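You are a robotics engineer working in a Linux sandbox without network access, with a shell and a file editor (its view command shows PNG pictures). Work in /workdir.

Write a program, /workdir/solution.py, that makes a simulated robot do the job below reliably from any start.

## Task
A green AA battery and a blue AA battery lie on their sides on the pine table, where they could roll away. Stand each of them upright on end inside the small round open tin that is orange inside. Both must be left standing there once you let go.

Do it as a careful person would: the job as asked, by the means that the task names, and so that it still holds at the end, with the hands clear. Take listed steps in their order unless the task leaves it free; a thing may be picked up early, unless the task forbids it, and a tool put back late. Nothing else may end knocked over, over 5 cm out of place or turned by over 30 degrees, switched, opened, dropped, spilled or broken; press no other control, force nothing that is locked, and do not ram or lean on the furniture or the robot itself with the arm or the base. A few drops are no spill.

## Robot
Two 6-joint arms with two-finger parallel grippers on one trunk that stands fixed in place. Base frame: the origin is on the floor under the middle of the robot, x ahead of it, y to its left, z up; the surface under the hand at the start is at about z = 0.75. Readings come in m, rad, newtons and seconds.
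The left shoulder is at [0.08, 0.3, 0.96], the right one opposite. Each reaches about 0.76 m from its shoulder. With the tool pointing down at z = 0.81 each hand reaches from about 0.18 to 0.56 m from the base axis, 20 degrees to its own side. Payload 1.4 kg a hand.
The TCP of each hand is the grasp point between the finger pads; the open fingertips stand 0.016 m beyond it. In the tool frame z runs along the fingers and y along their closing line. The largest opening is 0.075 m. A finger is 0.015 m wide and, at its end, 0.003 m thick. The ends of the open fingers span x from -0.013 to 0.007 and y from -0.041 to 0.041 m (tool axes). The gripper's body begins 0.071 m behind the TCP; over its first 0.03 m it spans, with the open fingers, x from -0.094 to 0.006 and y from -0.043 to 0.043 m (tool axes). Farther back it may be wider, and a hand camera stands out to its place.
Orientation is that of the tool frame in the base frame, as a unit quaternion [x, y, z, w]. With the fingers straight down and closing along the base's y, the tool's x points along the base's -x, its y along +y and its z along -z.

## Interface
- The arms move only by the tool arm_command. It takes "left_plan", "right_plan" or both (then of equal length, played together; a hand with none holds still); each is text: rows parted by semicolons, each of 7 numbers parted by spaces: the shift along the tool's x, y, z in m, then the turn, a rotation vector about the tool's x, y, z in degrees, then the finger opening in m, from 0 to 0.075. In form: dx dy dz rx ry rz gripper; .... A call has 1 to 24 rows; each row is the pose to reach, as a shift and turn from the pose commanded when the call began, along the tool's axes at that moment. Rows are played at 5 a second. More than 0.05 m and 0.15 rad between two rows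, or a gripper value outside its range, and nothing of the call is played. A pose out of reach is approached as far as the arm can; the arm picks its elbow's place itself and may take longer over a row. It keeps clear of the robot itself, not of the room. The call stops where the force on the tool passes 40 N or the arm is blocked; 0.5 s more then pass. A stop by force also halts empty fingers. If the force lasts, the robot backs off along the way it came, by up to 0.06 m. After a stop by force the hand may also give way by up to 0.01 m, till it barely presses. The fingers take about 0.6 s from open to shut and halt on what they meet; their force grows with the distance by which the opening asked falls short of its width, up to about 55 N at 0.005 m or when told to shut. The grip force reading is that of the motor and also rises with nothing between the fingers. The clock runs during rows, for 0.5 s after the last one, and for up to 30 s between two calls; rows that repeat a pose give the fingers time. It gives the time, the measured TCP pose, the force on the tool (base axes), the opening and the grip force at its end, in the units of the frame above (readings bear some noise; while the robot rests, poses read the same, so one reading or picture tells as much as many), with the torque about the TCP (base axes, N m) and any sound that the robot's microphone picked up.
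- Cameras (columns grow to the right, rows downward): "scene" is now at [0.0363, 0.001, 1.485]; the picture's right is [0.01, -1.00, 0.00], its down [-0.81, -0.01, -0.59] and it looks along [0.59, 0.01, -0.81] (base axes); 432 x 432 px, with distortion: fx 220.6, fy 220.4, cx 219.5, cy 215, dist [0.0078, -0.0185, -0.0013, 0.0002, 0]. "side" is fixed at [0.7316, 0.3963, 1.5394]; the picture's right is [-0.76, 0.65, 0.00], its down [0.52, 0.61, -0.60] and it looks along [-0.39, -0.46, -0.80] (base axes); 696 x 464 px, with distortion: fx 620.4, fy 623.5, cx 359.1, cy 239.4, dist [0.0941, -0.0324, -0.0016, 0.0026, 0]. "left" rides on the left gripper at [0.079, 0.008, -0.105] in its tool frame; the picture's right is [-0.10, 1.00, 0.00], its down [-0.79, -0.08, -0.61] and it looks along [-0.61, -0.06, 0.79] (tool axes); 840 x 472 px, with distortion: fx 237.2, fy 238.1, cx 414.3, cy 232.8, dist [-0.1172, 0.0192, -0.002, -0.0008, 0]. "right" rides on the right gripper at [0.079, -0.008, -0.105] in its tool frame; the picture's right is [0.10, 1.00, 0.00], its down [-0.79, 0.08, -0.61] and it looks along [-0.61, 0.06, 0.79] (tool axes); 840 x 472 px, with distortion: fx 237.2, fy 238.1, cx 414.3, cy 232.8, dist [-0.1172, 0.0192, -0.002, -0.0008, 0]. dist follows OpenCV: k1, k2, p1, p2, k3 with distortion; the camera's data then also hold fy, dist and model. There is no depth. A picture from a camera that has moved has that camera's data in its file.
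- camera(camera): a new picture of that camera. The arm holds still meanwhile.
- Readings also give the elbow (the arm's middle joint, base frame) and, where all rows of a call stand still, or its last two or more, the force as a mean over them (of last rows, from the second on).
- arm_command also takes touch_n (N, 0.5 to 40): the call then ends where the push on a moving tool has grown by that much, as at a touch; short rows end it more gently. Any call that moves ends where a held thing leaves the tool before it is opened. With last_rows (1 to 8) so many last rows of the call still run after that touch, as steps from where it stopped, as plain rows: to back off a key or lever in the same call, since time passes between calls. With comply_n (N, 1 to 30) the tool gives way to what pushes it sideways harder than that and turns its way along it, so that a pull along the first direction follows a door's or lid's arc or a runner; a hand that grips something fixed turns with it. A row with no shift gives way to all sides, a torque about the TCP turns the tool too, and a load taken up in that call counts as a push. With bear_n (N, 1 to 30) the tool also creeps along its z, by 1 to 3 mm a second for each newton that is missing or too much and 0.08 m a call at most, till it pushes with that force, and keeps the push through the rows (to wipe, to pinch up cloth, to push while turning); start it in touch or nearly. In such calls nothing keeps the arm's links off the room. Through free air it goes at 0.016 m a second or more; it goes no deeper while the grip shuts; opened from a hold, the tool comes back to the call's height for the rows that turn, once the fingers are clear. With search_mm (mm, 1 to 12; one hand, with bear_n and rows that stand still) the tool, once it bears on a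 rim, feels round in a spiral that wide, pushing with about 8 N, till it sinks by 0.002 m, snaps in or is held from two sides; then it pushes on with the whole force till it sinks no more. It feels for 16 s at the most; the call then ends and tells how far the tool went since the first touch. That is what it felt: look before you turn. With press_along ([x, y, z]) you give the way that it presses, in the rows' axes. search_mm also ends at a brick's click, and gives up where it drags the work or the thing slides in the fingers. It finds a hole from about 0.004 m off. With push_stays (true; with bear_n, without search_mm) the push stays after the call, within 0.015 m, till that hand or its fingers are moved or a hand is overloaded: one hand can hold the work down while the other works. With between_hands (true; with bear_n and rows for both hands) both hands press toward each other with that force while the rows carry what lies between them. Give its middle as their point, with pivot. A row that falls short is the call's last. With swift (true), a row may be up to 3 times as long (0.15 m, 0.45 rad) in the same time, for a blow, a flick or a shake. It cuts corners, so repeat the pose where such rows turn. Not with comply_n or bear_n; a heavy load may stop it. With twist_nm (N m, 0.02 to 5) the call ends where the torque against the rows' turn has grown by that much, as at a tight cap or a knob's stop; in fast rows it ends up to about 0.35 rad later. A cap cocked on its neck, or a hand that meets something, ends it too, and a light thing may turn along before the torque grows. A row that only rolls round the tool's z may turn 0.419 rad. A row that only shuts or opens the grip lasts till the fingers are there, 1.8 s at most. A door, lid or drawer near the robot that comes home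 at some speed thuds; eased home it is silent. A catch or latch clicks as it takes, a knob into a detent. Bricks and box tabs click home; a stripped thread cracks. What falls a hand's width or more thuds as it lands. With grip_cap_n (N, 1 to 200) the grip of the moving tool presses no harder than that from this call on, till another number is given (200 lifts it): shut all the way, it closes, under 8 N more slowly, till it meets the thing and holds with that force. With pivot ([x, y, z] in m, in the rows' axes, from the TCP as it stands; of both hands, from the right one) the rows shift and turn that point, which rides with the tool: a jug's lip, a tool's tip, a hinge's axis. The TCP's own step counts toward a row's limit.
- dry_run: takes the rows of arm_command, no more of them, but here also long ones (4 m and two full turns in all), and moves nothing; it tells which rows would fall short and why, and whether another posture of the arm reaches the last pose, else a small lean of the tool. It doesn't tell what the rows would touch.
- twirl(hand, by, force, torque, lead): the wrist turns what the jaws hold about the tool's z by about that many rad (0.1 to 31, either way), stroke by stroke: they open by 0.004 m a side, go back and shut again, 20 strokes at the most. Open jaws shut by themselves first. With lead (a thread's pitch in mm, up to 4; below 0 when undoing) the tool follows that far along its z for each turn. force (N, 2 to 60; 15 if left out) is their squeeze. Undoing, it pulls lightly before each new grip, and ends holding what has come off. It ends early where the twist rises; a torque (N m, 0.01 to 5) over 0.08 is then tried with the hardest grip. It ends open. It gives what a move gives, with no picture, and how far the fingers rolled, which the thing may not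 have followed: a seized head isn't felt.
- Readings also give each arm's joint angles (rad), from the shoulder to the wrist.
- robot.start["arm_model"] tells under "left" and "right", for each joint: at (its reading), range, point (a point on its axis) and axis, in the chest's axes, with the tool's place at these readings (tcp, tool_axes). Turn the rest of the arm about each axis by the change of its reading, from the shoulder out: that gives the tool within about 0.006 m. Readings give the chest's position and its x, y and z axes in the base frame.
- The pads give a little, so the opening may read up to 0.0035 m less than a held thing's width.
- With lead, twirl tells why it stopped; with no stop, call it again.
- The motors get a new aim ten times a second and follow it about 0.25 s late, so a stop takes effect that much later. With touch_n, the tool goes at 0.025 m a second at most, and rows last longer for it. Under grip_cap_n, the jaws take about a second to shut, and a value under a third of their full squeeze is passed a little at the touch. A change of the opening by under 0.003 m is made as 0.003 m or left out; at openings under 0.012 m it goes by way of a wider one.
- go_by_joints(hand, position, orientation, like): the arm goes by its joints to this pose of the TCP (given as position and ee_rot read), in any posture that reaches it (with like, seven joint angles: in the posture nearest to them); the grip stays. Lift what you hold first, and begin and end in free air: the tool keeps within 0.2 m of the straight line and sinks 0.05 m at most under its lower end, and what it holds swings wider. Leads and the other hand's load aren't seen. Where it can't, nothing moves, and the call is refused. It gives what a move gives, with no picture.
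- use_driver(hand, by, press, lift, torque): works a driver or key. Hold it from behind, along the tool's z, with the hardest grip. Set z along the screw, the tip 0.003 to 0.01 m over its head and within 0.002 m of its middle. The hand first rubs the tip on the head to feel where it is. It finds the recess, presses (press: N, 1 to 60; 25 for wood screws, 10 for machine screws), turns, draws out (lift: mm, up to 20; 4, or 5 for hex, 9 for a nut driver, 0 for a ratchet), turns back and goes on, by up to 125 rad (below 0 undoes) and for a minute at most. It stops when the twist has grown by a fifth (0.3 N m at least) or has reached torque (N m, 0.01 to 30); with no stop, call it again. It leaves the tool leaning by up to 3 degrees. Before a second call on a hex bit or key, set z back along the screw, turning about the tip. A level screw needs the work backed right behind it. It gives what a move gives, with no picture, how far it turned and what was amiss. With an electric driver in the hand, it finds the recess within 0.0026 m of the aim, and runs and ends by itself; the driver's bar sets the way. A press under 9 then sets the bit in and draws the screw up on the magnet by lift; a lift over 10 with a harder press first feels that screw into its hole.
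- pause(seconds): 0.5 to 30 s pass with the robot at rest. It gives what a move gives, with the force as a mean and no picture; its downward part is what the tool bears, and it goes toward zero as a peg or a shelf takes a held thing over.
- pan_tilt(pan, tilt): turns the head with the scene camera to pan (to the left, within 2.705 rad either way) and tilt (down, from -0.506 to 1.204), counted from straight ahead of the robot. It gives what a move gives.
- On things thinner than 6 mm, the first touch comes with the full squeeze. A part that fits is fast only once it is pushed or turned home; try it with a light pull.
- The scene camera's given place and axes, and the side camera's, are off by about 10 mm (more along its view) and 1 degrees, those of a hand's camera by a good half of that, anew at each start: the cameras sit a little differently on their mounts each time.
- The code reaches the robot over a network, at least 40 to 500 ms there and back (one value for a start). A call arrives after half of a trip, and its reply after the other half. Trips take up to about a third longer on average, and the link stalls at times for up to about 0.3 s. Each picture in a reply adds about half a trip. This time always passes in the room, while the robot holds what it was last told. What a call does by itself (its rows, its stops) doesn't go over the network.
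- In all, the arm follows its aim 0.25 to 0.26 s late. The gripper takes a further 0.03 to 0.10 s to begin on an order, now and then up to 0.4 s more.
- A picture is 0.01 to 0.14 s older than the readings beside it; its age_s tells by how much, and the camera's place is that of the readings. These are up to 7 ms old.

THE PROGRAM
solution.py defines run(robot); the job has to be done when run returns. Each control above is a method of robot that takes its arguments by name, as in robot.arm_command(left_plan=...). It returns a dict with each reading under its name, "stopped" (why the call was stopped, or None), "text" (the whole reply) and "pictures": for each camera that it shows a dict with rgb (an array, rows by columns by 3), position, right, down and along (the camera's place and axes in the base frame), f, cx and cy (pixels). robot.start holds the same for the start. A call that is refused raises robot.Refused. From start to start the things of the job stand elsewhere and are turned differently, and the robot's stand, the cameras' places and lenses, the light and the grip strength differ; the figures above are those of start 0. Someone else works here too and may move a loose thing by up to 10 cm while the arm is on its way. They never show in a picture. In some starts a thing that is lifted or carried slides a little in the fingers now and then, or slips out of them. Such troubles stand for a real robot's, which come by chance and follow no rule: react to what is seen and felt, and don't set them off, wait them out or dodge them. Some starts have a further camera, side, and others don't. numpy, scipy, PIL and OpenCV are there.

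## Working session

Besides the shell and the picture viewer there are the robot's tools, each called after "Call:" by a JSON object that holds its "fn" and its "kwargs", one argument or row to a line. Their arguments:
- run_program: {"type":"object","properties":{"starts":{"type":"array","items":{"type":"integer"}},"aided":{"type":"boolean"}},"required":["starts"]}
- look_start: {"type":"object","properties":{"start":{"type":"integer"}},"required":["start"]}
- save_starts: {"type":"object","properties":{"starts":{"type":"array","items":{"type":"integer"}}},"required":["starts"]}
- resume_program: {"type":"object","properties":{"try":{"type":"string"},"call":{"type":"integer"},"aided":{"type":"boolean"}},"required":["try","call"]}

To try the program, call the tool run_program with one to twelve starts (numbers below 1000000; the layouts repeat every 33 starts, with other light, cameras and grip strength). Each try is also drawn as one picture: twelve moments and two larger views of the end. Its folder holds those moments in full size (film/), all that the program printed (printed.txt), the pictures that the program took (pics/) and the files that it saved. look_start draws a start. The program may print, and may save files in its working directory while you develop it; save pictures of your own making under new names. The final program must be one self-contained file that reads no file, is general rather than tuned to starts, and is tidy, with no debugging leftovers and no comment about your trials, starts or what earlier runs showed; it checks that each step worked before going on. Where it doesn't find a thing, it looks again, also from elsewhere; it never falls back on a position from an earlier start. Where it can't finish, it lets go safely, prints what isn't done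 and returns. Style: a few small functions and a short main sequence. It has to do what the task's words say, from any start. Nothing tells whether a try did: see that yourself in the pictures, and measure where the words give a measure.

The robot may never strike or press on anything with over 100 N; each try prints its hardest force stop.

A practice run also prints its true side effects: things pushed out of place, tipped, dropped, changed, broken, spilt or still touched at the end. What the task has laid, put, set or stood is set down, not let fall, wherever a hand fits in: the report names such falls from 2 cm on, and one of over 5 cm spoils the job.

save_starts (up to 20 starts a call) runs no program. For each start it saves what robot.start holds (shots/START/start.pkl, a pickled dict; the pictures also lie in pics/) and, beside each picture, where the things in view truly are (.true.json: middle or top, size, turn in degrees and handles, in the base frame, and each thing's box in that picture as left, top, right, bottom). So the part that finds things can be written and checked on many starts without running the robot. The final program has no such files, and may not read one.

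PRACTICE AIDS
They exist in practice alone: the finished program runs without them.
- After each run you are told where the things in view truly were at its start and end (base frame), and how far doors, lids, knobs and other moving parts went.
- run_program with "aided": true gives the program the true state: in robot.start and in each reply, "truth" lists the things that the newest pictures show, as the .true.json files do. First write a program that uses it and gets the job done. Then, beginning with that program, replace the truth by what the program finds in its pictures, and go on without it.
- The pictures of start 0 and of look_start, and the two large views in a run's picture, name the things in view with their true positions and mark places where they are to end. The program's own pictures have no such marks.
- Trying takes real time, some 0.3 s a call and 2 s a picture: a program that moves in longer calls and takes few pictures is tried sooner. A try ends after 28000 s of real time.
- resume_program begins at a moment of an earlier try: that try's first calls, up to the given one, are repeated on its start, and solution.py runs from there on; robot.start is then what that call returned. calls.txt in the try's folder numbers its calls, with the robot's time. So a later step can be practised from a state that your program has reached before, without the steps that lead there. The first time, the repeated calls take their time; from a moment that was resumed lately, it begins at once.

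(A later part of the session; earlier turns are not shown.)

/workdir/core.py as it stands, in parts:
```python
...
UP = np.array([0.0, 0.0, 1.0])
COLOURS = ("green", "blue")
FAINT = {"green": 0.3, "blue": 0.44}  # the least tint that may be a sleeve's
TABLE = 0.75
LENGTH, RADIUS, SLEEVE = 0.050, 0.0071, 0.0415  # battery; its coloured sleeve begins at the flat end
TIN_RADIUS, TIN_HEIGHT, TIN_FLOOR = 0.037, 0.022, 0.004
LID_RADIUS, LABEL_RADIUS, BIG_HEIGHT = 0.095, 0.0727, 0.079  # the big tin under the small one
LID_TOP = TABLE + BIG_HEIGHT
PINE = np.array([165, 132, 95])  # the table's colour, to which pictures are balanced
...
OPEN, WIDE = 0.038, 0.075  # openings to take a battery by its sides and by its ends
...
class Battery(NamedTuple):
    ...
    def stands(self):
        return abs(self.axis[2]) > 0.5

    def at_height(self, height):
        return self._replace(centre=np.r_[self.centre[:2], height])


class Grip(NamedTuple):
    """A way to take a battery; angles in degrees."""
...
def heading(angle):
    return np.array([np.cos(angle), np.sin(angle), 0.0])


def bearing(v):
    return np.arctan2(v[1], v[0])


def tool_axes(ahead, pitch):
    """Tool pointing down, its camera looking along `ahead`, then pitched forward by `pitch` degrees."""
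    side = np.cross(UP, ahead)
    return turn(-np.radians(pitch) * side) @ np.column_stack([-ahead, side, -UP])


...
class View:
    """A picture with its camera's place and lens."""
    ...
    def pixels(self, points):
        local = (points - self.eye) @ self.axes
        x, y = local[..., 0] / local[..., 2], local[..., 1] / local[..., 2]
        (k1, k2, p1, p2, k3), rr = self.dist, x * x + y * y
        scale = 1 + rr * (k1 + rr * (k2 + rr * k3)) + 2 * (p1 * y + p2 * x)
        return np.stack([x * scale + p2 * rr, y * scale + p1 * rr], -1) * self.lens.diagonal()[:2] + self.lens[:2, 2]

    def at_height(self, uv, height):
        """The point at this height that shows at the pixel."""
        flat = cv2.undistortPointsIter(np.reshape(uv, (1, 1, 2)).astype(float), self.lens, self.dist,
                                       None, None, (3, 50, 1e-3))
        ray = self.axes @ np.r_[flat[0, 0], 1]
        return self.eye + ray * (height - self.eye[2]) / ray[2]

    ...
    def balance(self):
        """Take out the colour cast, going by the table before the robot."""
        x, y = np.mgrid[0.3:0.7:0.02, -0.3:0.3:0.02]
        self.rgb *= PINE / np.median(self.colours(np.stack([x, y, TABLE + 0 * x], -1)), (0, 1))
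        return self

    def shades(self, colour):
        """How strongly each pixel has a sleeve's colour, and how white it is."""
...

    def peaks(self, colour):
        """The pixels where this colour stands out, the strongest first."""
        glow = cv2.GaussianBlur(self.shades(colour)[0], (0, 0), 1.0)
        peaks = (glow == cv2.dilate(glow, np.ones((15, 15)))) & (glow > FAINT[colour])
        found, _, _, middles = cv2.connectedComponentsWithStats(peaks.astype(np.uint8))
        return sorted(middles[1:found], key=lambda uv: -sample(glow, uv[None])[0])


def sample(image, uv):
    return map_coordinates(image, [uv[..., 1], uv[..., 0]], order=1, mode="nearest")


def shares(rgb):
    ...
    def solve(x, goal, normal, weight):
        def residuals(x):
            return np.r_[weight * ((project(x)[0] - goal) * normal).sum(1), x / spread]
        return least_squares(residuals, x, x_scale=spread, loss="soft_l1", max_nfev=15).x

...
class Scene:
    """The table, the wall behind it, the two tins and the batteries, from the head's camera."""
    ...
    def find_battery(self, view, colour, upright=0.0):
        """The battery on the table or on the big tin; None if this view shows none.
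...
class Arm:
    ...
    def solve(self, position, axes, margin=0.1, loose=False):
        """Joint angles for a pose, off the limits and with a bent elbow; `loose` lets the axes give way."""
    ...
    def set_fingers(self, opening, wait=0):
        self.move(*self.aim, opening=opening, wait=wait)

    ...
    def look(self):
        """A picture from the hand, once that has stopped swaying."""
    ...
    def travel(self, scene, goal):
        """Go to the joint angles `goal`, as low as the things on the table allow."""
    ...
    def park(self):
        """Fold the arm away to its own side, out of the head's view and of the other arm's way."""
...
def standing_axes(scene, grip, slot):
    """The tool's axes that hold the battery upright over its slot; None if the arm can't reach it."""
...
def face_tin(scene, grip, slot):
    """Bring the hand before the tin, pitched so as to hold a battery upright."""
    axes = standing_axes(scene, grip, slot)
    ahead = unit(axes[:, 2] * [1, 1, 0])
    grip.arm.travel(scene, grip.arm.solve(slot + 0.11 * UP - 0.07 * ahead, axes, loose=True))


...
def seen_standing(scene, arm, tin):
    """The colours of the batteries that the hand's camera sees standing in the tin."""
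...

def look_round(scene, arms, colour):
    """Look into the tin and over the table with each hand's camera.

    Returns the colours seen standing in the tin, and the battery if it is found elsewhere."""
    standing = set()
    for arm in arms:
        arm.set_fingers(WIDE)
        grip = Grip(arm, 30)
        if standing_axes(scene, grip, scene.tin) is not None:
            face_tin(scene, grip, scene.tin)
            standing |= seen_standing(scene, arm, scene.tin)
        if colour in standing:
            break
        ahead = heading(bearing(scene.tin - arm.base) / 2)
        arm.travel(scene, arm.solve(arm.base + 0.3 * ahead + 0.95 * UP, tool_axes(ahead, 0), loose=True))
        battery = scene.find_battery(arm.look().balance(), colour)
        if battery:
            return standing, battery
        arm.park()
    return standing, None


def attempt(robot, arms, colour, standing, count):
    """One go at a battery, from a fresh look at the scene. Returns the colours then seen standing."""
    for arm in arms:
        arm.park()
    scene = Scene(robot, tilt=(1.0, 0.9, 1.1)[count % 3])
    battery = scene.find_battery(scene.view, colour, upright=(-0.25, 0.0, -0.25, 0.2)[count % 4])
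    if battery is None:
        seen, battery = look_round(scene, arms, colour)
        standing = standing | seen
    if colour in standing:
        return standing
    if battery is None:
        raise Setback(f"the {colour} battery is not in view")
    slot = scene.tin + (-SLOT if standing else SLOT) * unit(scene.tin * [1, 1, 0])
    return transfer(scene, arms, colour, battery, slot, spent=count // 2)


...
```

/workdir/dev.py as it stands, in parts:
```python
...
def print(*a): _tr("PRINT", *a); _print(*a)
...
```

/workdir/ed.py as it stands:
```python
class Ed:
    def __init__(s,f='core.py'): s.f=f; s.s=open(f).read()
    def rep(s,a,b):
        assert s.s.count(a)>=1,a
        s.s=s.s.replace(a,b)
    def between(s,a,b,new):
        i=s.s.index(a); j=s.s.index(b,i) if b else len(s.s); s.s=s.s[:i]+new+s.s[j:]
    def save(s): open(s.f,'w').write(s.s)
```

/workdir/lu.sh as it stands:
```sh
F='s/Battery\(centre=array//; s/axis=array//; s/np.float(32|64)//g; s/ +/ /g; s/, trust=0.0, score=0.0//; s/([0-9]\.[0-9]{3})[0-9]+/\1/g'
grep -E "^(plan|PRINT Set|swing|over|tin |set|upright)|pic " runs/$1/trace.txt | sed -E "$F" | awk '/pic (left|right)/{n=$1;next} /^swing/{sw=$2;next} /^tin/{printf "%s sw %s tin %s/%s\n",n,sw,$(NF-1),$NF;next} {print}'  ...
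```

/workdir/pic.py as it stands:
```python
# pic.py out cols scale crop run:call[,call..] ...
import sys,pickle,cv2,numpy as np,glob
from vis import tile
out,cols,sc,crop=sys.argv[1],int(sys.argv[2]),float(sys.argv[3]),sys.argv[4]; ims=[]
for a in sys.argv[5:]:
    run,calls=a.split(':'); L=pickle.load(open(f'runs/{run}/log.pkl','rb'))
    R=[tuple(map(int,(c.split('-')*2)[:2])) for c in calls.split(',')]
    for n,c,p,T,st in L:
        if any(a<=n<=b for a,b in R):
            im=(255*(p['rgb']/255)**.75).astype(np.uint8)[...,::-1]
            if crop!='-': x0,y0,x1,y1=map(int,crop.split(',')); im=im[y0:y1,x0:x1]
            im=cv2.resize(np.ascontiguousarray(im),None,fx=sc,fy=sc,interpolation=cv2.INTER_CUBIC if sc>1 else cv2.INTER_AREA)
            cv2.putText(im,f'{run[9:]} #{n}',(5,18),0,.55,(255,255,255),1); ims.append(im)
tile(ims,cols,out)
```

```bash
cd /workdir; F='s/Battery\(centre=array//; s/axis=array//; s/np.float(32|64)//g; s/ +/ /g; s/, trust=0.0, score=0.0//; s/([0-9]\.[0-9]{3})[0-9]+/\1/g'; grep -E "^(plan|PRINT|seen|battery)|pic " runs/027_start146/trace.txt | sed -E "$F" | sed -E 's/\[\[0.538, -0.142, 0.858\] y[-0-9.]+ t90\]//' | awk '/held thing/{n++} n>=3' | cut -c1-150 | head -70
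```

```text
PRINT Setback: stopped (right hand): the held thing left the tool; the commanded pose is now the measured one
 #272 pic scene  [[0.419, -0.377, 0.775] y-77.0 t90]
 #279 pic left  [[0.419, -0.377, 0.775] y-77.0 t90]
 #284 pic left  [[0.419, -0.377, 0.775] y-77.0 t90]
battery blue ([ 0.474, -0.457, 0.775 ]), ([0., 0., 1.]), trust=(0.176), score=(1.641))
battery blue ([0.222 , 0.087, 0.757]), ([ 0.999, -0.023, 0. ]), trust=(0.116), score=(0.472))
battery blue ([ 0.455, -0.136, 0.854 ]), ([ 0., 0., -1.]), trust=(0.041), score=(0.486))
battery blue ([0.657, 0.081, 0.757]), ([ 0.828, -0.559, 0. ]), trust=(0.070), score=(0.830))
plan right (38, 20, 0, 0.006) ([ 0.48 , -0.45 , 0.757]), ([-0.568, -0.822, 0. ]))
 #293 pic right  [[0.419, -0.377, 0.775] y-77.0 t90]
seen ([ 0.471, -0.454, 0.774]), ([0., 0., 1.]), trust=(0.143), score=(0.052)) 0.537
PRINT Setback: the blue battery is not where it was
 #298 pic scene  [[0.419, -0.377, 0.775] y-77.0 t90]
 #305 pic left  [[0.419, -0.377, 0.775] y-77.0 t90]
 #310 pic left  [[0.419, -0.377, 0.775] y-77.0 t90]
battery blue ([ 0.474, -0.455, 0.775 ]), ([0., 0., 1.]), trust=(0.191), score=(1.634))
battery blue ([0.750, 0.348, 0.757]), ([ 0.618, -0.786, 0. ]), trust=(0.223), score=(0.463))
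battery blue ([0.385, 0.568, 0.757]), ([0.876, 0.480, 0. ]), trust=(0.186), score=(0.589))
battery blue ([0.668, 0.080, 0.757]), ([0.825, 0.564 , 0. ]), trust=(0.063), score=(0.859))
plan right (38, 20, 0, 0.006) ([ 0.48 , -0.45 , 0.757]), ([-0.568, -0.822, 0. ]))
 #319 pic right  [[0.419, -0.377, 0.775] y-77.0 t90]
seen ([ 0.472, -0.454, 0.774]), ([0., 0., 1.]), trust=(0.157), score=(0.054)) 0.541
PRINT Setback: the blue battery is not where it was
 #324 pic scene  [[0.419, -0.377, 0.775] y-77.0 t90]
 #331 pic left  [[0.419, -0.377, 0.775] y-77.0 t90]
 #336 pic left  [[0.419, -0.377, 0.775] y-77.0 t90]
battery blue ([ 0.472, -0.454, 0.775 ]), ([0., 0., 1.]), trust=(0.175), score=(1.603))
battery blue ([0.763, 0.048, 0.757]), ([ 0.990, -0.138, 0. ]), trust=(0.198), score=(0.715))
battery blue ([0.718 , 0.335, 0.757]), ([ 0.290, -0.957 , 0. ]), trust=(0.170), score=(0.456))
battery blue ([0.731, 0.348, 0.757]), ([ 0.723, -0.690, 0. ]), trust=(0.187), score=(0.469))
plan right (38, -20, 0, 0.006) ([ 0.48 , -0.45 , 0.757]), ([-0.568, -0.822, 0. ]))
 #345 pic right  [[0.419, -0.377, 0.775] y-77.0 t90]
seen ([ 0.478, -0.453 , 0.775]), ([0., 0., 1.]), trust=(0.179), score=(0.104)) 0.578
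PRINT Setback: the blue battery is not where it was
 #350 pic scene  [[0.419, -0.377, 0.775] y-77.0 t90]
 #357 pic left  [[0.419, -0.377, 0.775] y-77.0 t90]
 #362 pic left  [[0.419, -0.377, 0.775] y-77.0 t90]
battery blue ([ 0.474, -0.455, 0.775 ]), ([0., 0., 1.]), trust=(0.173), score=(1.633))
battery blue ([0.708, 0.338, 0.757]), ([ 0.770, -0.637, 0. ]), trust=(0.278), score=(0.503))
battery blue ([0.668, 0.080, 0.757]), ([0.827 , 0.562, 0. ]), trust=(0.022), score=(0.863))
battery blue ([ 0.475, -0.150, 0.836]), ([0.999, 0.015, 0. ]), trust=(0.239), score=(0.581))
plan right (38, -20, 0, 0.006) ([ 0.48 , -0.45 , 0.757]), ([-0.568, -0.822, 0. ]))
 #371 pic right  [[0.419, -0.377, 0.775] y-77.0 t90]
seen ([ 0.479, -0.453, 0.774]), ([0., 0., 1.]), trust=(0.184), score=(0.110)) 0.569
PRINT Setback: the blue battery is not where it was
 #376 pic scene  [[0.419, -0.377, 0.775] y-77.0 t90]
 #383 pic left  [[0.419, -0.377, 0.775] y-77.0 t90]
 #388 pic left  [[0.419, -0.377, 0.775] y-77.0 t90]
battery blue ([ 0.474, -0.457 , 0.775 ]), ([0., 0., 1.]), trust=(0.183), score=(1.608))
battery blue ([0.390, 0.577, 0.757]), ([0.156, 0.987, 0. ]), trust=(0.017), score=(0.516))
battery blue ([0.729 , 0.347 , 0.757]), ([ 0.741, -0.671, 0. ]), trust=(0.182), score=(0.495))
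battery blue ([0.714 , 0.333, 0.757]), ([ 0.259, -0.965, 0. ]), trust=(0.218), score=(0.417))
plan right (38, 40, 0, 0.006) ([ 0.54 , -0.45 , 0.757]), ([-0.535, -0.844, 0. ]))
 #397 pic right  [[0.419, -0.377, 0.775] y-77.0 t90]
seen ([ 0.467, -0.457, 0.773]), ([0., 0., 1.]), trust=(0.190), score=(0.054)) 0.525
PRINT Setback: the blue battery is not where it was
 #402 pic scene  [[0.419, -0.377, 0.775] y-77.0 t90]
 #409 pic left  [[0.419, -0.377, 0.775] y-77.0 t90]
 #414 pic left  [[0.419, -0.377, 0.775] y-77.0 t90]
battery blue ([ 0.474, -0.456, 0.775 ]), ([0., 0., 1.]), trust=(0.169), score=(1.636))
battery blue ([0.760, 0.055, 0.757]), ([ 0.954, -0.297, 0. ]), trust=(0.143), score=(0.654))
battery blue ([0.745, 0.358, 0.757]), ([ 0.831, -0.555, 0. ]), trust=(0.212), score=(0.454))
battery blue ([0.739, 0.346, 0.757]), ([ 0.440, -0.898 , 0. ]), trust=(0.176), score=(0.440))
plan right (38, 40, 0, 0.006) ([ 0.42 , -0.45 , 0.757]), ([-0.610, -0.792 , 0. ]))
 #423 pic right  [[0.419, -0.377, 0.775] y-77.0 t90]
seen ([ 0.467, -0.456, 0.774]), ([0., 0., 1.]), trust=(0.175), score=(0.054)) 0.525
PRINT Setback: the blue battery is not where it was
 #428 pic scene  [[0.419, -0.377, 0.775] y-77.0 t90]
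 #435 pic left  [[0.419, -0.377, 0.775] y-77.0 t90]
 #440 pic left  [[0.419, -0.377, 0.775] y-77.0 t90]
```

```bash
cd /workdir; F='s/Battery\(centre=array//; s/axis=array//; s/np.float(32|64)//g; s/ +/ /g; s/, trust=0.0, score=0.0//; s/([0-9]\.[0-9]{3})[0-9]+/\1/g'; grep -B16 -m2 "PRINT Setback: stopped in row 2" runs/027_start144/trace.txt | sed -E "$F" | cut -c1-150; grep -E "^plan|^scene" runs/027_start144/trace.txt | sed -E "$F"
```

```text
 #133 pic left [[0.481, 0.083, 0.896] y153.0 t118] [[0.596, -0.156, 0.757] y-128.0 t0]
swing -19.523
tin [-0.000 -0.000 -0.001 -0.003 -0.010 0.007 0.000] 0.410 0.81
 #134 l t119.7 [0.456 0.092 0.968] lag [-1.9 1.5 -9.5] [ 0.5 1. -0. ] F[-1.8, -0.3, -3.2] w0.013 
travel left 0.05
 #135 l t120.5 [0.455 0.093 0.980] lag [-1.4 1.4 -8.4] [0.5 0.7 0. ] F[-0.7, 1.3, -2.1] w0.013 
 #136 l t121.5 [0.401 0.191 0.919 ] lag [ 0.2 1. -6.2] [ 0.7 0.9 -0.3] F[3.3, 0.1, -1.1] w0.013 
 #137 l t122.6 [0.325 0.246 0.833] lag [ 2. 1.6 -0.3] [ 0.9 -0.4 -0.4] F[3.6, 1.0, -1.3] w0.013 
 #138 l t123.4 [0.324 0.245 0.815] lag [1.3 0.9 1. ] [ 0.6 -0.3 -0.5] F[-0.3, -0.9, 2.6] w0.013 
 #139 l t124.4 [0.328 0.240 0.808] lag [ 4.8 -4.1 14.1] [-2.5 -1. 0. ] F[-0.7, 1.6, 8.2] w0.013 
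 #140 l t125.4 [0.326 0.243 0.783] lag [ 7.8 -5.9 14.3] [-4.4 -1.7 0.7] F[1.3, 2.5, 3.3] w0.013 
 #141 l t126.1 [0.327 0.245 0.775] lag [ 8.3 -3.6 10.7] [-2.7 -2. 0.2] F[0.2, 1.2, 4.2] w0.013 
 #142 l t126.9 [0.326 0.246 0.771] lag [ 9.5 -2.7 10.2] [-2.4 -2.2 0.4] F[0.9, 1.0, 4.7] w0.013 
 #143 l t127.7 [0.326 0.245 0.769] lag [10.9 -2.5 12.5] [-2.5 -2.3 0.4] F[0.4, 0.3, 6.9] w0.013 
 #144 l t128.4 [0.326 0.245 0.769] lag [11. -2.9 16.1] [-2.6 -2.4 0.3] F[-0.1, 1.3, 10.4] w0.013 
 #145 l t129.2 [0.324 0.245 0.767] lag [0. 0. 0.] [0. 0. 0.] F[-0.7, -0.5, -0.5] w0.023 stopped in row 2 (left hand): the force on the tool passed its
PRINT Setback: stopped in row 2 (left hand): the force on the tool passed its limit at 40 N (the readings are from after the stop); the commanded pose
--
 #181 pic left [[0.468, 0.104, 0.92] y153.0 t105] [[0.596, -0.156, 0.757] y-128.0 t0]
swing -36.591
travel left 0.05
 #182 l t160.4 [0.440 0.116 0.971] lag [-1.6 1. -7.4] [ 0.5 1. -0. ] F[0.3, -0.3, -3.9] w0.013 
 #183 l t161.5 [0.398 0.187 0.914] lag [-3.2 1.1 -3.2] [ 0.6 0.1 -0.2] F[-4.0, -0.2, -1.5] w0.013 
 #184 l t162.5 [0.349 0.239 0.835] lag [3. 1.1 1.4] [ 1. -0.7 -0.1] F[0.5, 1.0, 1.2] w0.013 
 #185 l t163.3 [0.347 0.239 0.815] lag [1. 1. 1.7] [ 0.6 -0.6 -0.2] F[0.3, 0.9, -0.2] w0.013 
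 #186 l t164.3 [0.349 0.237 0.799 ] lag [ 2.8 -0.6 5.2] [-0.4 -0.7 -0.2] F[1.9, 0.2, 3.1] w0.013 
 #187 l t165.0 [0.349 0.237 0.786 ] lag [ 6. -1.5 8.4] [-1. -1.3 -0.3] F[-2.3, 2.1, 5.7] w0.013 
 #188 l t165.8 [0.349 0.237 0.781] lag [ 6. -1.3 8.2] [-1. -1.3 -0.2] F[-0.5, -0.1, 5.5] w0.013 
 #189 l t166.6 [0.349 0.237 0.777] lag [ 7.3 -2. 8.3] [-1. -1.6 -0.2] F[0.0, 0.3, 4.8] w0.013 
 #190 l t167.3 [0.349 0.237 0.774] lag [ 8.4 -2. 8.7] [-1. -1.7 -0.1] F[1.2, 0.3, 5.2] w0.013 
 #191 l t168.1 [0.349 0.238 0.771 ] lag [ 9.6 -1.5 9.4] [-1. -1.9 0.1] F[0.5, 0.5, 5.1] w0.013 
 #192 l t168.9 [0.349 0.238 0.770] lag [10.7 -1.9 13.1] [-1.3 -2. 0.1] F[0.0, 0.2, 7.7] w0.013 
 #193 l t169.6 [0.349 0.237 0.770] lag [10.7 -2.4 16.6] [-1.8 -2. 0.2] F[-1.8, 1.4, 11.3] w0.013 
 #194 l t170.5 [0.346 0.238 0.767] lag [0. 0. 0.] [0. 0. 0.] F[1.4, 0.7, 0.4] w0.023 stopped in row 2 (left hand): the force on the tool passed its li
PRINT Setback: stopped in row 2 (left hand): the force on the tool passed its limit at 40 N (the readings are from after the stop); the commanded pose
scene [0.495 0.095 0.829] [0.487 0.078 0.829 ] [0.699 0.714 0. ] 0.756 297
plan left (-15, 0, 180, 0) ([0.3 , 0.24 , 0.757]), ([-0.017, 0.999, 0. ]))
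plan left (25, 0, 0, 0.008) None
scene [0.495 0.09 0.829] [0.487 0.077 0.829 ] [0.692 0.721 0. ] 0.744 287
plan left (25, 0, 0, 0.008) None
scene [0.495 0.095 0.829] [0.49 0.081 0.829 ] [0.692 0.721 0. ] 0.747 297
plan left (20, 0, 0, 0.008) None
scene [0.495 0.09 0.829] [0.487 0.078 0.829 ] [0.700 0.713 0. ] 0.756 295
plan left (20, 0, 0, 0.008) None
scene [0.495 0.09 0.829] [0.487 0.079 0.829 ] [0.700 0.713 0. ] 0.753 313
plan right (-38, 0, 180, 0) ([ 0.54 , -0.18 , 0.757]), ([-0.016, -0.999, 0. ]))
plan right (25, 0, 0, 0.008) None
```

```bash
cd /workdir; export OMP_NUM_THREADS=1; cat > t_146.py <<'E'
import pickle
exec(open('core.py').read())
def log(*a,**k): pass
class Fake:
    def __init__(s,p): s.p=p
    def camera(s,camera): return {'pictures':{camera:s.p}}
    def pan_tilt(s,**k): pass
P=pickle.load(open('runs/027_start146/log.pkl','rb')); ims=[]
for n,cam,p,T,S in P:
    if cam=='scene' and n in (10,272,298,324):
        sc=Scene(Fake(p),1); v=sc.view; t=[t for t in T if 'batt' in t['name']][1]
        tin=[t for t in T if t['name']=='round pick tin'][0]; bias=(sc.tin-tin['centre'])*[1,1,0]
        u=np.round(v.pixels(np.array(t['centre'])+bias)).astype(int)
        g=cv2.GaussianBlur(v.shades('blue')[0],(0,0),1.0)
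        print(n,t['centre'],g[u[1]-10:u[1]+11,u[0]-10:u[0]+11].max(), np.median(g[u[1]-10:u[1]+11,u[0]-10:u[0]+11]))
        ims.append(cv2.resize(np.clip(v.rgb[u[1]-20:u[1]+21,u[0]-20:u[0]+21,::-1],0,255).astype(np.uint8),None,fx=8,fy=8,interpolation=cv2.INTER_NEAREST))
        old=FAINT['blue']; FAINT['blue']=.2
        def log(*a,**k): print('   ',a[2].centre.round(3),a[2].stands(),round(float(a[2].score),2)) if a[0]=='battery' else 0
        sc.find_battery(v,'blue'); print([round(float(sample(g,uv[None])[0]),2) for uv in v.peaks('blue')][:30]); FAINT['blue']=old
cv2.imwrite('v/a.png',np.hstack(ims))
E
python3 t_146.py
```

```text
10 [0.488, -0.454, 0.757] 0.6680026 -0.3883482
    [ 0.481 -0.444  0.757] False 1.5
    [ 0.565 -0.159  0.836] False 0.85
    [ 0.568 -0.109  0.836] False 0.93
    [ 0.474 -0.103  0.836] False 0.87
[0.67, 0.61, 0.61, 0.6, 0.6, 0.6, 0.6, 0.6, 0.6, 0.6, 0.57, 0.56, 0.54, 0.51, 0.51, 0.51, 0.51, 0.51, 0.5, 0.5, 0.5, 0.5, 0.49, 0.48, 0.47, 0.47, 0.46, 0.45, 0.45, 0.44]
272 [0.419, -0.377, 0.775] 0.2794751 -0.38872924
    [ 0.565 -0.123  0.854] True 0.91
    [ 0.521 -0.083  0.836] False 0.86
    [0.629 0.086 0.757] False 0.79
    [ 0.563 -0.118  0.854] True 0.9
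[0.63, 0.63, 0.62, 0.62, 0.62, 0.62, 0.62, 0.6, 0.58, 0.58, 0.57, 0.56, 0.53, 0.53, 0.52, 0.52, 0.52, 0.51, 0.51, 0.5, 0.5, 0.5, 0.47, 0.47, 0.46, 0.46, 0.46, 0.46, 0.45, 0.45]
298 [0.419, -0.377, 0.775] 0.3196377 -0.3856587
    [ 0.566 -0.122  0.854] True 0.88
    [ 0.566 -0.12   0.854] True 0.88
    [ 0.473 -0.104  0.836] False 0.9
    [0.633 0.085 0.757] False 0.66
[0.62, 0.62, 0.62, 0.61, 0.58, 0.57, 0.56, 0.55, 0.53, 0.52, 0.51, 0.51, 0.5, 0.5, 0.5, 0.49, 0.49, 0.49, 0.49, 0.48, 0.48, 0.48, 0.47, 0.46, 0.46, 0.46, 0.46, 0.45, 0.44, 0.44]
324 [0.419, -0.377, 0.775] 0.3052611 -0.39663666
    [ 0.556 -0.168  0.836] False 0.81
    [ 0.475 -0.146  0.836] False 0.94
    [ 0.52  -0.083  0.836] False 0.88
    [ 0.569 -0.108  0.836] False 0.84
[0.61, 0.6, 0.6, 0.6, 0.56, 0.51, 0.49, 0.49, 0.48, 0.48, 0.48, 0.47, 0.46, 0.46, 0.46, 0.45, 0.44, 0.42, 0.42, 0.42, 0.4, 0.4, 0.39, 0.39, 0.39, 0.39, 0.39, 0.38, 0.38, 0.38]
```

View /workdir/v/a.png

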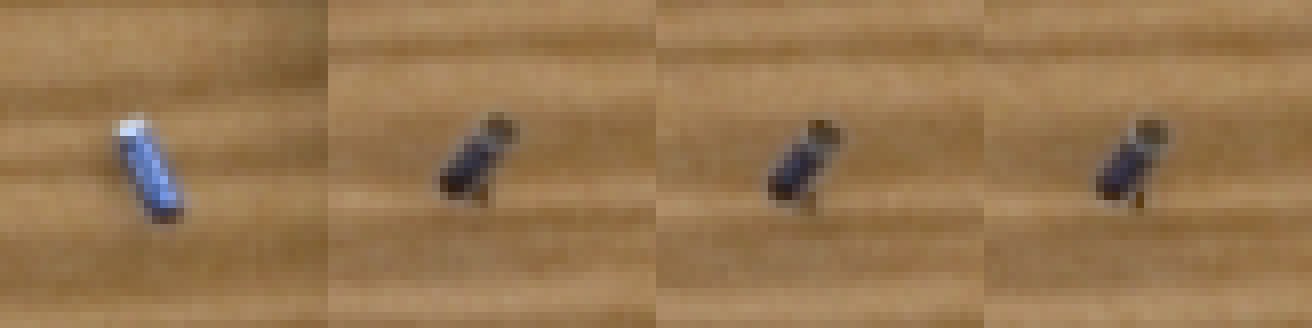

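```bash
cd /workdir; export OMP_NUM_THREADS=1; cat > mk_heads2.py <<'E'
import pickle,glob
D=pickle.load(open('heads.pkl','rb')); have={(a,b) for a,b,_,_ in D}; names={a for a,_,_,_ in D}
new=[]
for f in sorted(glob.glob('runs/0[012]*_start*/log.pkl')):
    name=f[5:-8]
    if name in names or name.startswith('023_start128'): continue
    try: L=pickle.load(open(f,'rb'))
    except Exception as e: continue
    last=None
    for r in L:
        n,cam,p,T=r[:4]
        B=[t for t in T if 'batt' in t['name']]
        if cam=='scene' and len(B)==2 and any(t['name']=='round pick tin' for t in T):
            st=[.765<t['centre'][2]<.8 for t in B]
            if int(name[:3])>=22 and (n<305 or name!='027_start146') or any(st) and n<330: new.append((name,n,p,T))
pickle.dump(D+new,open('heads2.pkl','wb'))
print(len(D),len(new))
for a,n,p,T in D+new:
    B=[t for t in T if 'batt' in t['name']]
    for c,t in zip('gb',B):
        if .765<t['centre'][2]<.8: print(a,n,c,t['centre'],t['tilt'])
E
python3 mk_heads2.py
```

```text
Traceback (most recent call last):
  File "/workdir/mk_heads2.py", line 11, in <module>
    n,cam,p,T=r[:4]
    ^^^^^^^^^
ValueError: not enough values to unpack (expected 4, got 2)
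```

```bash
cd /workdir; export OMP_NUM_THREADS=1; sed -i "s/    if name in names or/    if int(name[:3])<10 or name in names or/" mk_heads2.py; python3 mk_heads2.py
```

```text
179 111
012_start14 71 g [0.509, 0.077, 0.775] 90
017_start14 50 g [0.509, 0.077, 0.775] 90
021_start118 104 g [0.54, 0.356, 0.775] 90
021_start118 142 g [0.54, 0.356, 0.775] 90
021_start118 362 g [0.54, 0.356, 0.775] 90
021_start118 394 g [0.54, 0.356, 0.775] 90
022_start118 2 g [0.54, 0.356, 0.775] 90
022_start118 37 g [0.54, 0.356, 0.775] 90
027_start146 272 b [0.419, -0.377, 0.775] 90
027_start146 298 b [0.419, -0.377, 0.775] 90
027_start146 324 b [0.419, -0.377, 0.775] 90
```

```bash
cd /workdir; export OMP_NUM_THREADS=1; cat > t_heads6.py <<'E'
import pickle,sys,collections
exec(open('core.py').read())
from multiprocessing import Pool
def log(*a,**k): pass
class Fake:
    def __init__(s,p): s.p=p
    def camera(s,camera): return {'pictures':{camera:s.p}}
    def pan_tilt(s,**k): pass
D=pickle.load(open('heads2.pkl','rb'))
def tints(v):
    r,g,b=np.moveaxis(np.log(cv2.GaussianBlur(v.rgb,(0,0),0.7)+5),-1,0)
    return {'now':np.clip(np.minimum(b-r,2*(b-g))+.3,-.4,.7),'bg':np.clip(np.minimum(2*(b-g),2*(b-r)+.3)+.3,-.4,.9),'dark':np.clip(np.minimum(b-r,2*(b-g))+.3-.3*(g-4.85),-.4,1.2)}
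def one(i):
    name,n,p,T=D[i]; sc=Scene(Fake(p),1); v=sc.view; B=[t for t in T if 'batt' in t['name']]
    tin=[t for t in T if t['name']=='round pick tin'][0]; bias=(sc.tin-tin['centre'])*[1,1,0]; out=[]
    t=B[1]
    for key,tint in tints(v).items():
        g=cv2.GaussianBlur(tint,(0,0),1.0)
        pk=(g==cv2.dilate(g,np.ones((15,15))))&(g>.1)
        for uv in np.argwhere(pk)[np.argsort(-g[pk]),::-1]:
            high=v.at_height(uv,LID_TOP+RADIUS); floor=LID_TOP if np.linalg.norm(high-sc.lid)<LID_RADIUS else TABLE
            spot=v.at_height(uv,floor+RADIUS)
            if cv2.pointPolygonTest(sc.top,tuple(spot[:2]),False)<0: continue
            px=v.pixels(np.array(t['centre'])+bias); true=np.linalg.norm(px-uv)<11
            q=min(T,key=lambda q:np.linalg.norm(v.pixels(np.array(q['centre'])+bias)-uv)); what=q['name'] if np.linalg.norm(v.pixels(np.array(q['centre'])+bias)-uv)<14 else 'other'
            if floor>TABLE: what='on lid'
            elif what=='other' and np.linalg.norm((spot-sc.lid)[:2])<.13: what='tin side'
            z=t['centre'][2]
            if true: what='TRUE '+('lying' if z<.765 else 'standing' if z<.8 else 'high')
            out.append((key,what,g[uv[1],uv[0]],name,n,spot.round(2)))
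    return out
cv2.setNumThreads(1)
with Pool() as P: R=sum(P.map(one,range(len(D)),4),[])
d=collections.defaultdict(list)
for r in R: d[r[:2]].append(r[2:])
for k in sorted(d): print(k,len(d[k]),np.percentile([a[0] for a in d[k]],[0,5,50,95,100]).round(2), max(d[k],key=lambda a:a[0])[1:] if 'TRUE' not in k[1] else '')
E
python3 t_heads6.py
```

```text
('bg', 'TRUE lying') 283 [0.17 0.69 0.81 0.88 0.89] 
('bg', 'TRUE standing') 3 [0.44 0.45 0.53 0.53 0.53] 
('bg', 'eraser') 30 [0.31 0.32 0.36 0.41 0.43] ('015_start24', 10, array([0.4 , 0.27, 0.76]))
('bg', 'on lid') 1093 [0.23 0.26 0.31 0.43 0.54] ('015_start24', 10, array([0.42, 0.07, 0.84]))
('bg', 'other') 415 [0.1  0.12 0.28 0.39 0.46] ('020_start111', 10, array([0.18, 0.43, 0.76]))
('bg', 'rechargeable aa battery') 10 [0.11 0.11 0.26 0.3  0.31] ('020_start109', 19, array([0.65, 0.3 , 0.76]))
('bg', 'tin side') 22 [0.1  0.11 0.14 0.28 0.3 ] ('021_start119', 10, array([ 0.45, -0.02,  0.76]))
('dark', 'TRUE high') 7 [0.13 0.14 0.2  0.28 0.28] 
('dark', 'TRUE lying') 282 [0.48 0.54 0.69 0.86 1.09] 
('dark', 'TRUE standing') 3 [0.48 0.49 0.53 0.54 0.54] 
('dark', 'eraser') 30 [0.2  0.22 0.25 0.29 0.3 ] ('014_start20', 95, array([0.39, 0.29, 0.76]))
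('dark', 'on lid') 875 [0.1  0.11 0.15 0.23 0.36] ('015_start24', 10, array([0.42, 0.07, 0.84]))
('dark', 'other') 314 [0.1  0.15 0.22 0.57 0.78] ('026_start525', 68, array([ 0.44, -0.72,  0.76]))
('dark', 'rechargeable aa battery') 10 [0.15 0.18 0.22 0.25 0.25] ('020_start109', 19, array([0.65, 0.3 , 0.76]))
('dark', 'tin side') 71 [0.1  0.11 0.15 0.23 0.33] ('021_start119', 103, array([ 0.44, -0.01,  0.76]))
('now', 'TRUE lying') 283 [0.17 0.55 0.64 0.68 0.69] 
('now', 'TRUE standing') 3 [0.28 0.28 0.31 0.32 0.32] 
('now', 'eraser') 30 [0.31 0.32 0.36 0.41 0.43] ('015_start24', 10, array([0.4 , 0.27, 0.76]))
('now', 'on lid') 1076 [0.22 0.25 0.31 0.42 0.54] ('015_start24', 10, array([0.42, 0.07, 0.84]))
('now', 'other') 417 [0.1  0.12 0.28 0.37 0.43] ('014_start21', 90, array([0.8 , 0.33, 0.76]))
('now', 'rechargeable aa battery') 10 [0.11 0.11 0.26 0.3  0.31] ('020_start109', 19, array([0.65, 0.3 , 0.76]))
('now', 'tin side') 13 [0.1  0.11 0.13 0.28 0.28] ('021_start119', 103, array([ 0.45, -0.02,  0.76]))
```

```bash
cd /workdir; export OMP_NUM_THREADS=1; python3 - <<'E'
from ed import Ed
e=Ed()
e.between('    def peaks(self, colour):','def sample(image','''    def peaks(self, colour):
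        """The middles of small patches of this colour, the strongest first."""
        glow = self.shades(colour)[0]
        if colour == "blue":  # it fades to a dark grey in the shade
            glow = glow - 0.3 * np.log((self.rgb[..., 1] + 5) / PINE[1])
        glow = cv2.GaussianBlur(glow, (0, 0), 1.0)
        small = cv2.morphologyEx(glow, cv2.MORPH_TOPHAT, np.ones((25, 25))) > 0.3
        peaks = np.argwhere(small & (glow > FAINT[colour]) & (glow == cv2.dilate(glow, np.ones((15, 15)))))
        return peaks[np.argsort(-glow[tuple(peaks.T)]), ::-1]


''')
e.rep('"blue": 0.44}','"blue": 0.4}')
e.between("def look_round(","def attempt(",'''def look_round(scene, arms, colour):
    """Look into the tin and over the table with each hand's camera.

    Returns the colours seen standing in the tin, and the best sight of the battery elsewhere."""
    standing, sights = set(), []
    for arm in arms:
        arm.set_fingers(WIDE)
        grip = Grip(arm, 30)
        if standing_axes(scene, grip, scene.tin) is not None:
            face_tin(scene, grip, scene.tin)
            standing |= seen_standing(scene, arm, scene.tin)
        if colour in standing:
            break
        ahead = heading(bearing(scene.tin - arm.base) / 2)
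        for reach in (0.2, 0.36):
            arm.travel(scene, arm.solve(arm.base + reach * ahead + 0.97 * UP, tool_axes(ahead, 0), loose=True))
            if battery := scene.find_battery(arm.look().balance(), colour):
                sights.append(battery._replace(score=battery.score - 2 * np.linalg.norm(battery.centre - arm.position)))
        arm.park()
    return standing, max(sights, key=lambda battery: battery.score, default=None)


''')
e.save()
E
sed -i 's/heads.pkl/heads2.pkl/' t_heads5.py; time python3 t_heads5.py all; grep -n "reach \* ahead" core.py; python3 pic.py v/a.png 2 0.9 - 027_start146:284,293
```

```text
('012_start8', 7, 'green', 2, 0.008, 0.757, True, 0.81)
('012_start8', 147, 'green', 2, 0.008, 0.757, True, 0.93)
('012_start8', 278, 'tin-lid', array([-0.049,  0.005,  0.   ]))
('012_start8', 278, 'green', 2, 0.023, 0.849, False, 0.64)
('012_start9', 80, 'tin-lid', array([-0.039,  0.005,  0.   ]))
('014_start18', 55, 'blue', 2, 0.003, 0.757, True, 1.01)
('015_start25', 106, 'tin-lid', array([-0.041, -0.012,  0.   ]))
('015_start25', 156, 'tin-lid', array([-0.028, -0.014,  0.   ]))
('015_start25', 166, 'tin-lid', array([-0.029, -0.011,  0.   ]))
('015_start28', 23, 'green', 'none')
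('015_start28', 49, 'green', 'none')
('023_start123', 241, 'blue', 2, 0.54, 0.858, True, 0.35)
('5', 0, 'blue', 2, 0.235, 0.757, False, 0.52)
('11', 0, 'blue', 2, 0.186, 0.757, False, 0.36)
('14', 0, 'blue', 2, 0.298, 0.757, False, 0.8)
('25', 0, 'blue', 2, 0.247, 0.757, False, 0.68)
('32', 0, 'blue', 2, 0.411, 0.757, True, 0.78)
('33', 0, 'blue', 2, 0.292, 0.757, False, 0.35)
('38', 0, 'blue', 2, 0.214, 0.757, False, 0.57)
('500', 0, 'blue', 2, 0.217, 0.757, False, 0.65)
('506', 0, 'blue', 2, 0.187, 0.757, False, 0.69)
('509', 0, 'blue', 2, 0.176, 0.757, False, 0.54)
('512', 0, 'blue', 2, 0.203, 0.757, False, 0.44)
('520', 0, 'blue', 2, 0.245, 0.757, False, 0.62)
('527', 0, 'blue', 2, 0.392, 0.757, False, 0.68)
('528', 0, 'blue', 2, 0.273, 0.757, False, 0.56)
('533', 0, 'blue', 2, 0.265, 0.757, False, 0.74)
('534', 0, 'blue', 2, 0.365, 0.757, False, 0.75)
[[0.41546251 0.22499989]
 [0.44290313 0.23      ]
 [0.66218748 0.24436594]
 [0.72586876 0.3746341 ]
 [0.73477498 0.41298172]]
818:            arm.travel(scene, arm.solve(arm.base + reach * ahead + 0.97 * UP, tool_axes(ahead, 0), loose=True))
real	3m7.482s
user	5m36.749s
sys	0m28.280s
```

View /workdir/v/a.png

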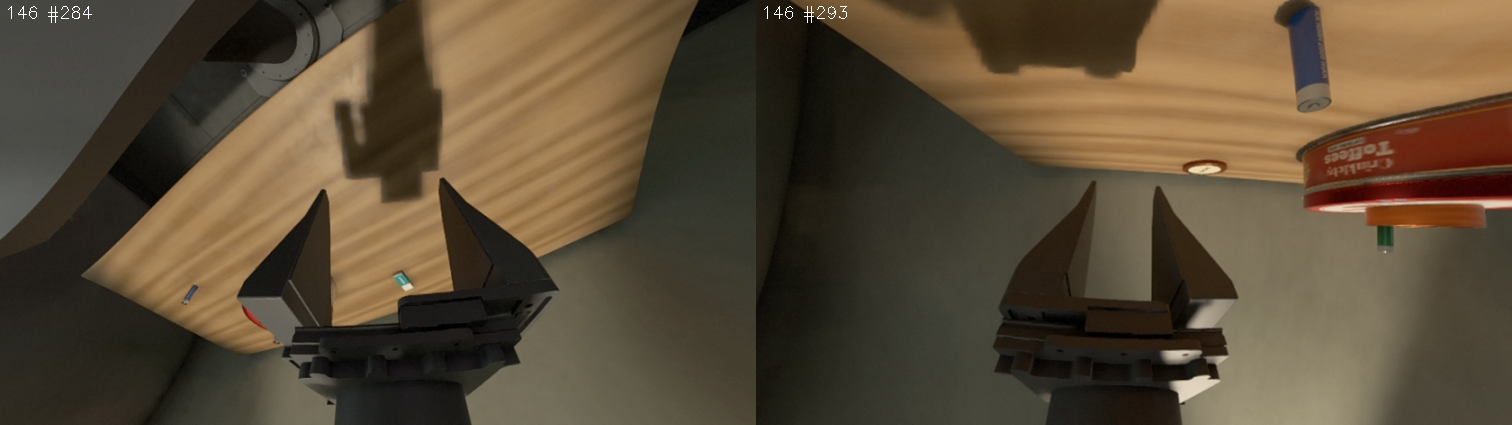

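```bash
cd /workdir; export OMP_NUM_THREADS=1; python3 - <<'E'
from ed import Ed
e=Ed()
e.between('        small = cv2.morphologyEx','def sample(image','''        lone = cv2.blur((glow > 0.25).astype(np.float32), (41, 41)) < 0.4
        peaks = np.argwhere(lone & (glow > FAINT[colour]) & (glow == cv2.dilate(glow, np.ones((15, 15)))))
        return peaks[np.argsort(-glow[tuple(peaks.T)]), ::-1]


''')
e.rep('''        outside = [b for b in found if np.linalg.norm((b.centre - self.tin)[:2]) > TIN_RADIUS + 0.02]
        return max(outside,''','''        found = [b for b in found if b.score > 0.5 and np.linalg.norm((b.centre - self.tin)[:2]) > TIN_RADIUS + 0.02]
        return max(found,''')
e.save()
E
cat > t_round.py <<'E'
import pickle,glob
exec(open('core.py').read())
def log(*a,**k):
    if a[0]=='battery' and VERB: print('      ',a[2].centre.round(3),a[2].stands(),round(float(a[2].score),2))
VERB=0
class Fake:
    def __init__(s,p): s.p=p
    def camera(s,camera): return {'pictures':{camera:s.p}}
    def pan_tilt(s,**k): pass
for f in sorted(glob.glob('runs/0[12]*_start*/log.pkl')):
    if int(f[5:8])<14: continue
    L=pickle.load(open(f,'rb')); head=None; k=0
    for n,cam,p,T,S in L:
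        if cam=='scene': head=p; continue
        pos,ax,w,_=S[cam]
        if head is not None and pos[2]>.93 and ax[2,2]<-.9 and w>.07 and k<3:
            k+=1; sc=Scene(Fake(head),1); v=View({'pictures':{cam:p}},cam).balance()
            B=[t for t in T if 'batt' in t['name']]
            print(f[5:-8],n,cam,[t['centre'] for t in B]); VERB=1
            for c in COLOURS:
                print('   ',c,len(v.peaks(c))); sc.find_battery(v,c)
E
python3 t_round.py 2>&1 | head -120
```

```text
014_start8 28 left [[0.633, 0.239, 0.757], [0.473, -0.067, 0.757]]
    green 85
       [0.633 0.236 0.757] False 1.46
    blue 11
       [ 0.492 -0.087  0.757] False 1.72
       [0.51  0.299 0.757] False 0.38
       [0.534 0.128 0.775] True 0.79
       [0.568 0.105 0.836] False 0.82
015_start28 32 left [[0.269, 0.088, 0.007], [0.386, -0.19, 0.757]]
    green 17
    blue 10
       [ 0.405 -0.2    0.757] False 1.77
       [ 0.405 -0.2    0.757] False 1.77
       [0.479 0.103 0.757] False 0.73
       [0.533 0.139 0.775] True 0.8
015_start28 44 right [[0.269, 0.088, 0.007], [0.386, -0.19, 0.757]]
    green 6
       [ 0.495 -0.587  0.775] True 0.24
    blue 7
       [ 0.386 -0.187  0.757] False 1.73
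       [ 0.386 -0.187  0.757] False 1.72
       [ 0.385 -0.187  0.757] False 1.73
       [ 0.525 -0.25   0.757] False 0.63
015_start28 58 left [[0.269, 0.088, 0.007], [0.386, -0.19, 0.757]]
    green 12
    blue 7
       [ 0.405 -0.2    0.757] False 1.74
       [ 0.405 -0.2    0.757] False 1.74
       [0.55  0.105 0.757] False 1.19
       [0.53  0.196 0.757] False 0.68
017_start14 11 left [[0.509, 0.077, 0.775], [0.488, -0.454, 0.757]]
    green 17
       [0.528 0.073 0.775] True 1.51
       [0.412 0.609 0.757] False 0.53
       [0.42  0.592 0.757] False 0.39
       [0.438 0.587 0.757] False 0.38
    blue 6
       [ 0.546 -0.51   0.757] False 1.51
       [0.52  0.262 0.757] False 0.56
       [ 0.546 -0.51   0.757] False 1.51
       [0.76  0.536 0.757] False 0.35
017_start14 35 left [[0.509, 0.077, 0.775], [0.488, -0.454, 0.757]]
    green 22
       [0.528 0.074 0.775] True 1.51
       [0.392 0.611 0.757] False 0.61
       [0.383 0.606 0.757] False 0.64
       [0.419 0.592 0.757] False 0.45
    blue 9
       [0.427 0.003 0.757] False 0.5
       [0.529 0.263 0.757] False 0.64
       [ 0.546 -0.51   0.757] False 1.49
       [ 0.546 -0.51   0.757] False 1.49
017_start14 59 left [[0.509, 0.077, 0.775], [0.488, -0.454, 0.757]]
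    green 19
       [0.528 0.074 0.775] True 1.48
       [0.421 0.597 0.757] False 0.39
       [0.422 0.593 0.757] False 0.43
       [0.395 0.611 0.757] False 0.38
    blue 7
       [ 0.546 -0.509  0.757] False 1.5
       [ 0.546 -0.509  0.757] False 1.5
       [0.52  0.259 0.757] False 0.61
       [0.767 0.505 0.757] False 0.29
018_start14 11 left [[0.509, 0.077, 0.775], [0.488, -0.454, 0.757]]
    green 6
       [0.528 0.073 0.775] True 1.42
       [0.417 0.599 0.757] False 0.31
    blue 7
       [ 0.545 -0.509  0.757] False 1.49
       [ 0.545 -0.509  0.757] False 1.49
       [0.425 0.008 0.757] False 0.4
       [0.518 0.261 0.757] False 0.57
021_start118 115 left [[0.54, 0.356, 0.775], [0.371, 0.061, 0.757]]
    green 173
       [ 0.498 -0.572  0.757] False 0.42
       [0.421 0.64  0.757] False 0.48
       [ 0.493 -0.615  0.757] False 0.44
       [0.344 0.278 0.757] False 0.46
    blue 11
       [0.343 0.068 0.757] False 1.63
       [0.343 0.068 0.757] False 1.63
       [0.53  0.15  0.836] False 1.16
       [0.496 0.19  0.757] False 0.89
021_start118 129 right [[0.54, 0.356, 0.775], [0.371, 0.061, 0.757]]
    green 9
       [0.613 0.49  0.757] False 0.99
       [ 0.477 -0.578  0.757] False 0.42
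       [ 0.531 -0.642  0.757] False 0.45
    blue 9
       [0.386 0.08  0.757] False 1.43
       [0.386 0.08  0.757] False 1.43
       [ 0.54  -0.25   0.757] False 0.58
       [ 0.767 -0.485  0.757] False 0.29
021_start118 153 left [[0.54, 0.356, 0.775], [0.371, 0.061, 0.757]]
    green 224
       [ 0.519 -0.586  0.757] False 0.64
       [0.423 0.625 0.775] True 0.37
       [0.624 0.622 0.757] False 0.32
       [0.53  0.617 0.757] False 0.29
    blue 12
       [0.343 0.068 0.757] False 1.57
       [0.343 0.068 0.757] False 1.57
       [0.716 0.537 0.757] False 0.33
       [0.496 0.19  0.757] False 0.88
027_start146 284 left [[0.538, -0.142, 0.858], [0.419, -0.377, 0.775]]
    green 10
       [0.423 0.58  0.757] False 0.38
       [0.411 0.592 0.757] False 0.3
       [0.422 0.585 0.757] False 0.39
    blue 4
       [ 0.475 -0.446  0.775] True 1.6
       [0.527 0.265 0.757] False 0.78
       [0.659 0.09  0.757] False 0.84
027_start146 310 left [[0.538, -0.142, 0.858], [0.419, -0.377, 0.775]]
    green 7
    blue 2
       [ 0.475 -0.446  0.775] True 1.59
       [0.669 0.089 0.757] False 0.86
027_start146 336 left [[0.538, -0.142, 0.858], [0.419, -0.377, 0.775]]
    green 10
```

```bash
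cd /workdir; export OMP_NUM_THREADS=1; time python3 t_heads5.py all
```

```text
('012_start8', 7, 'green', 2, 0.008, 0.757, True, 0.81)
('012_start8', 147, 'green', 2, 0.008, 0.757, True, 0.93)
('012_start8', 278, 'tin-lid', array([-0.049,  0.005,  0.   ]))
('012_start8', 278, 'green', 2, 0.023, 0.849, False, 0.64)
('012_start9', 80, 'tin-lid', array([-0.039,  0.005,  0.   ]))
('014_start18', 55, 'blue', 2, 0.003, 0.757, True, 1.01)
('015_start25', 106, 'tin-lid', array([-0.041, -0.012,  0.   ]))
('015_start25', 156, 'tin-lid', array([-0.028, -0.014,  0.   ]))
('015_start25', 166, 'tin-lid', array([-0.029, -0.011,  0.   ]))
('015_start28', 23, 'green', 'none')
('015_start28', 49, 'green', 'none')
('5', 0, 'blue', 2, 0.235, 0.757, False, 0.52)
('14', 0, 'blue', 2, 0.298, 0.757, False, 0.8)
('25', 0, 'blue', 2, 0.247, 0.757, False, 0.68)
('32', 0, 'blue', 2, 0.39, 0.757, False, 0.65)
('33', 0, 'blue', 2, 0.15, 0.757, False, 0.65)
('38', 0, 'blue', 2, 0.214, 0.757, False, 0.57)
('500', 0, 'blue', 2, 0.217, 0.757, False, 0.65)
('501', 0, 'blue', 2, 0.382, 0.757, False, 0.79)
('509', 0, 'blue', 2, 0.176, 0.757, False, 0.54)
('520', 0, 'blue', 2, 0.245, 0.757, False, 0.62)
('527', 0, 'blue', 2, 0.392, 0.757, False, 0.68)
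('533', 0, 'blue', 2, 0.265, 0.757, False, 0.74)
('534', 0, 'blue', 2, 0.365, 0.757, False, 0.75)
[[0.41546251 0.22499989]
 [0.44290313 0.23      ]
 [0.66218748 0.24436594]
 [0.72586876 0.3746341 ]
 [0.73477498 0.41298172]]
real	3m51.715s
user	6m53.168s
sys	0m33.394s
```

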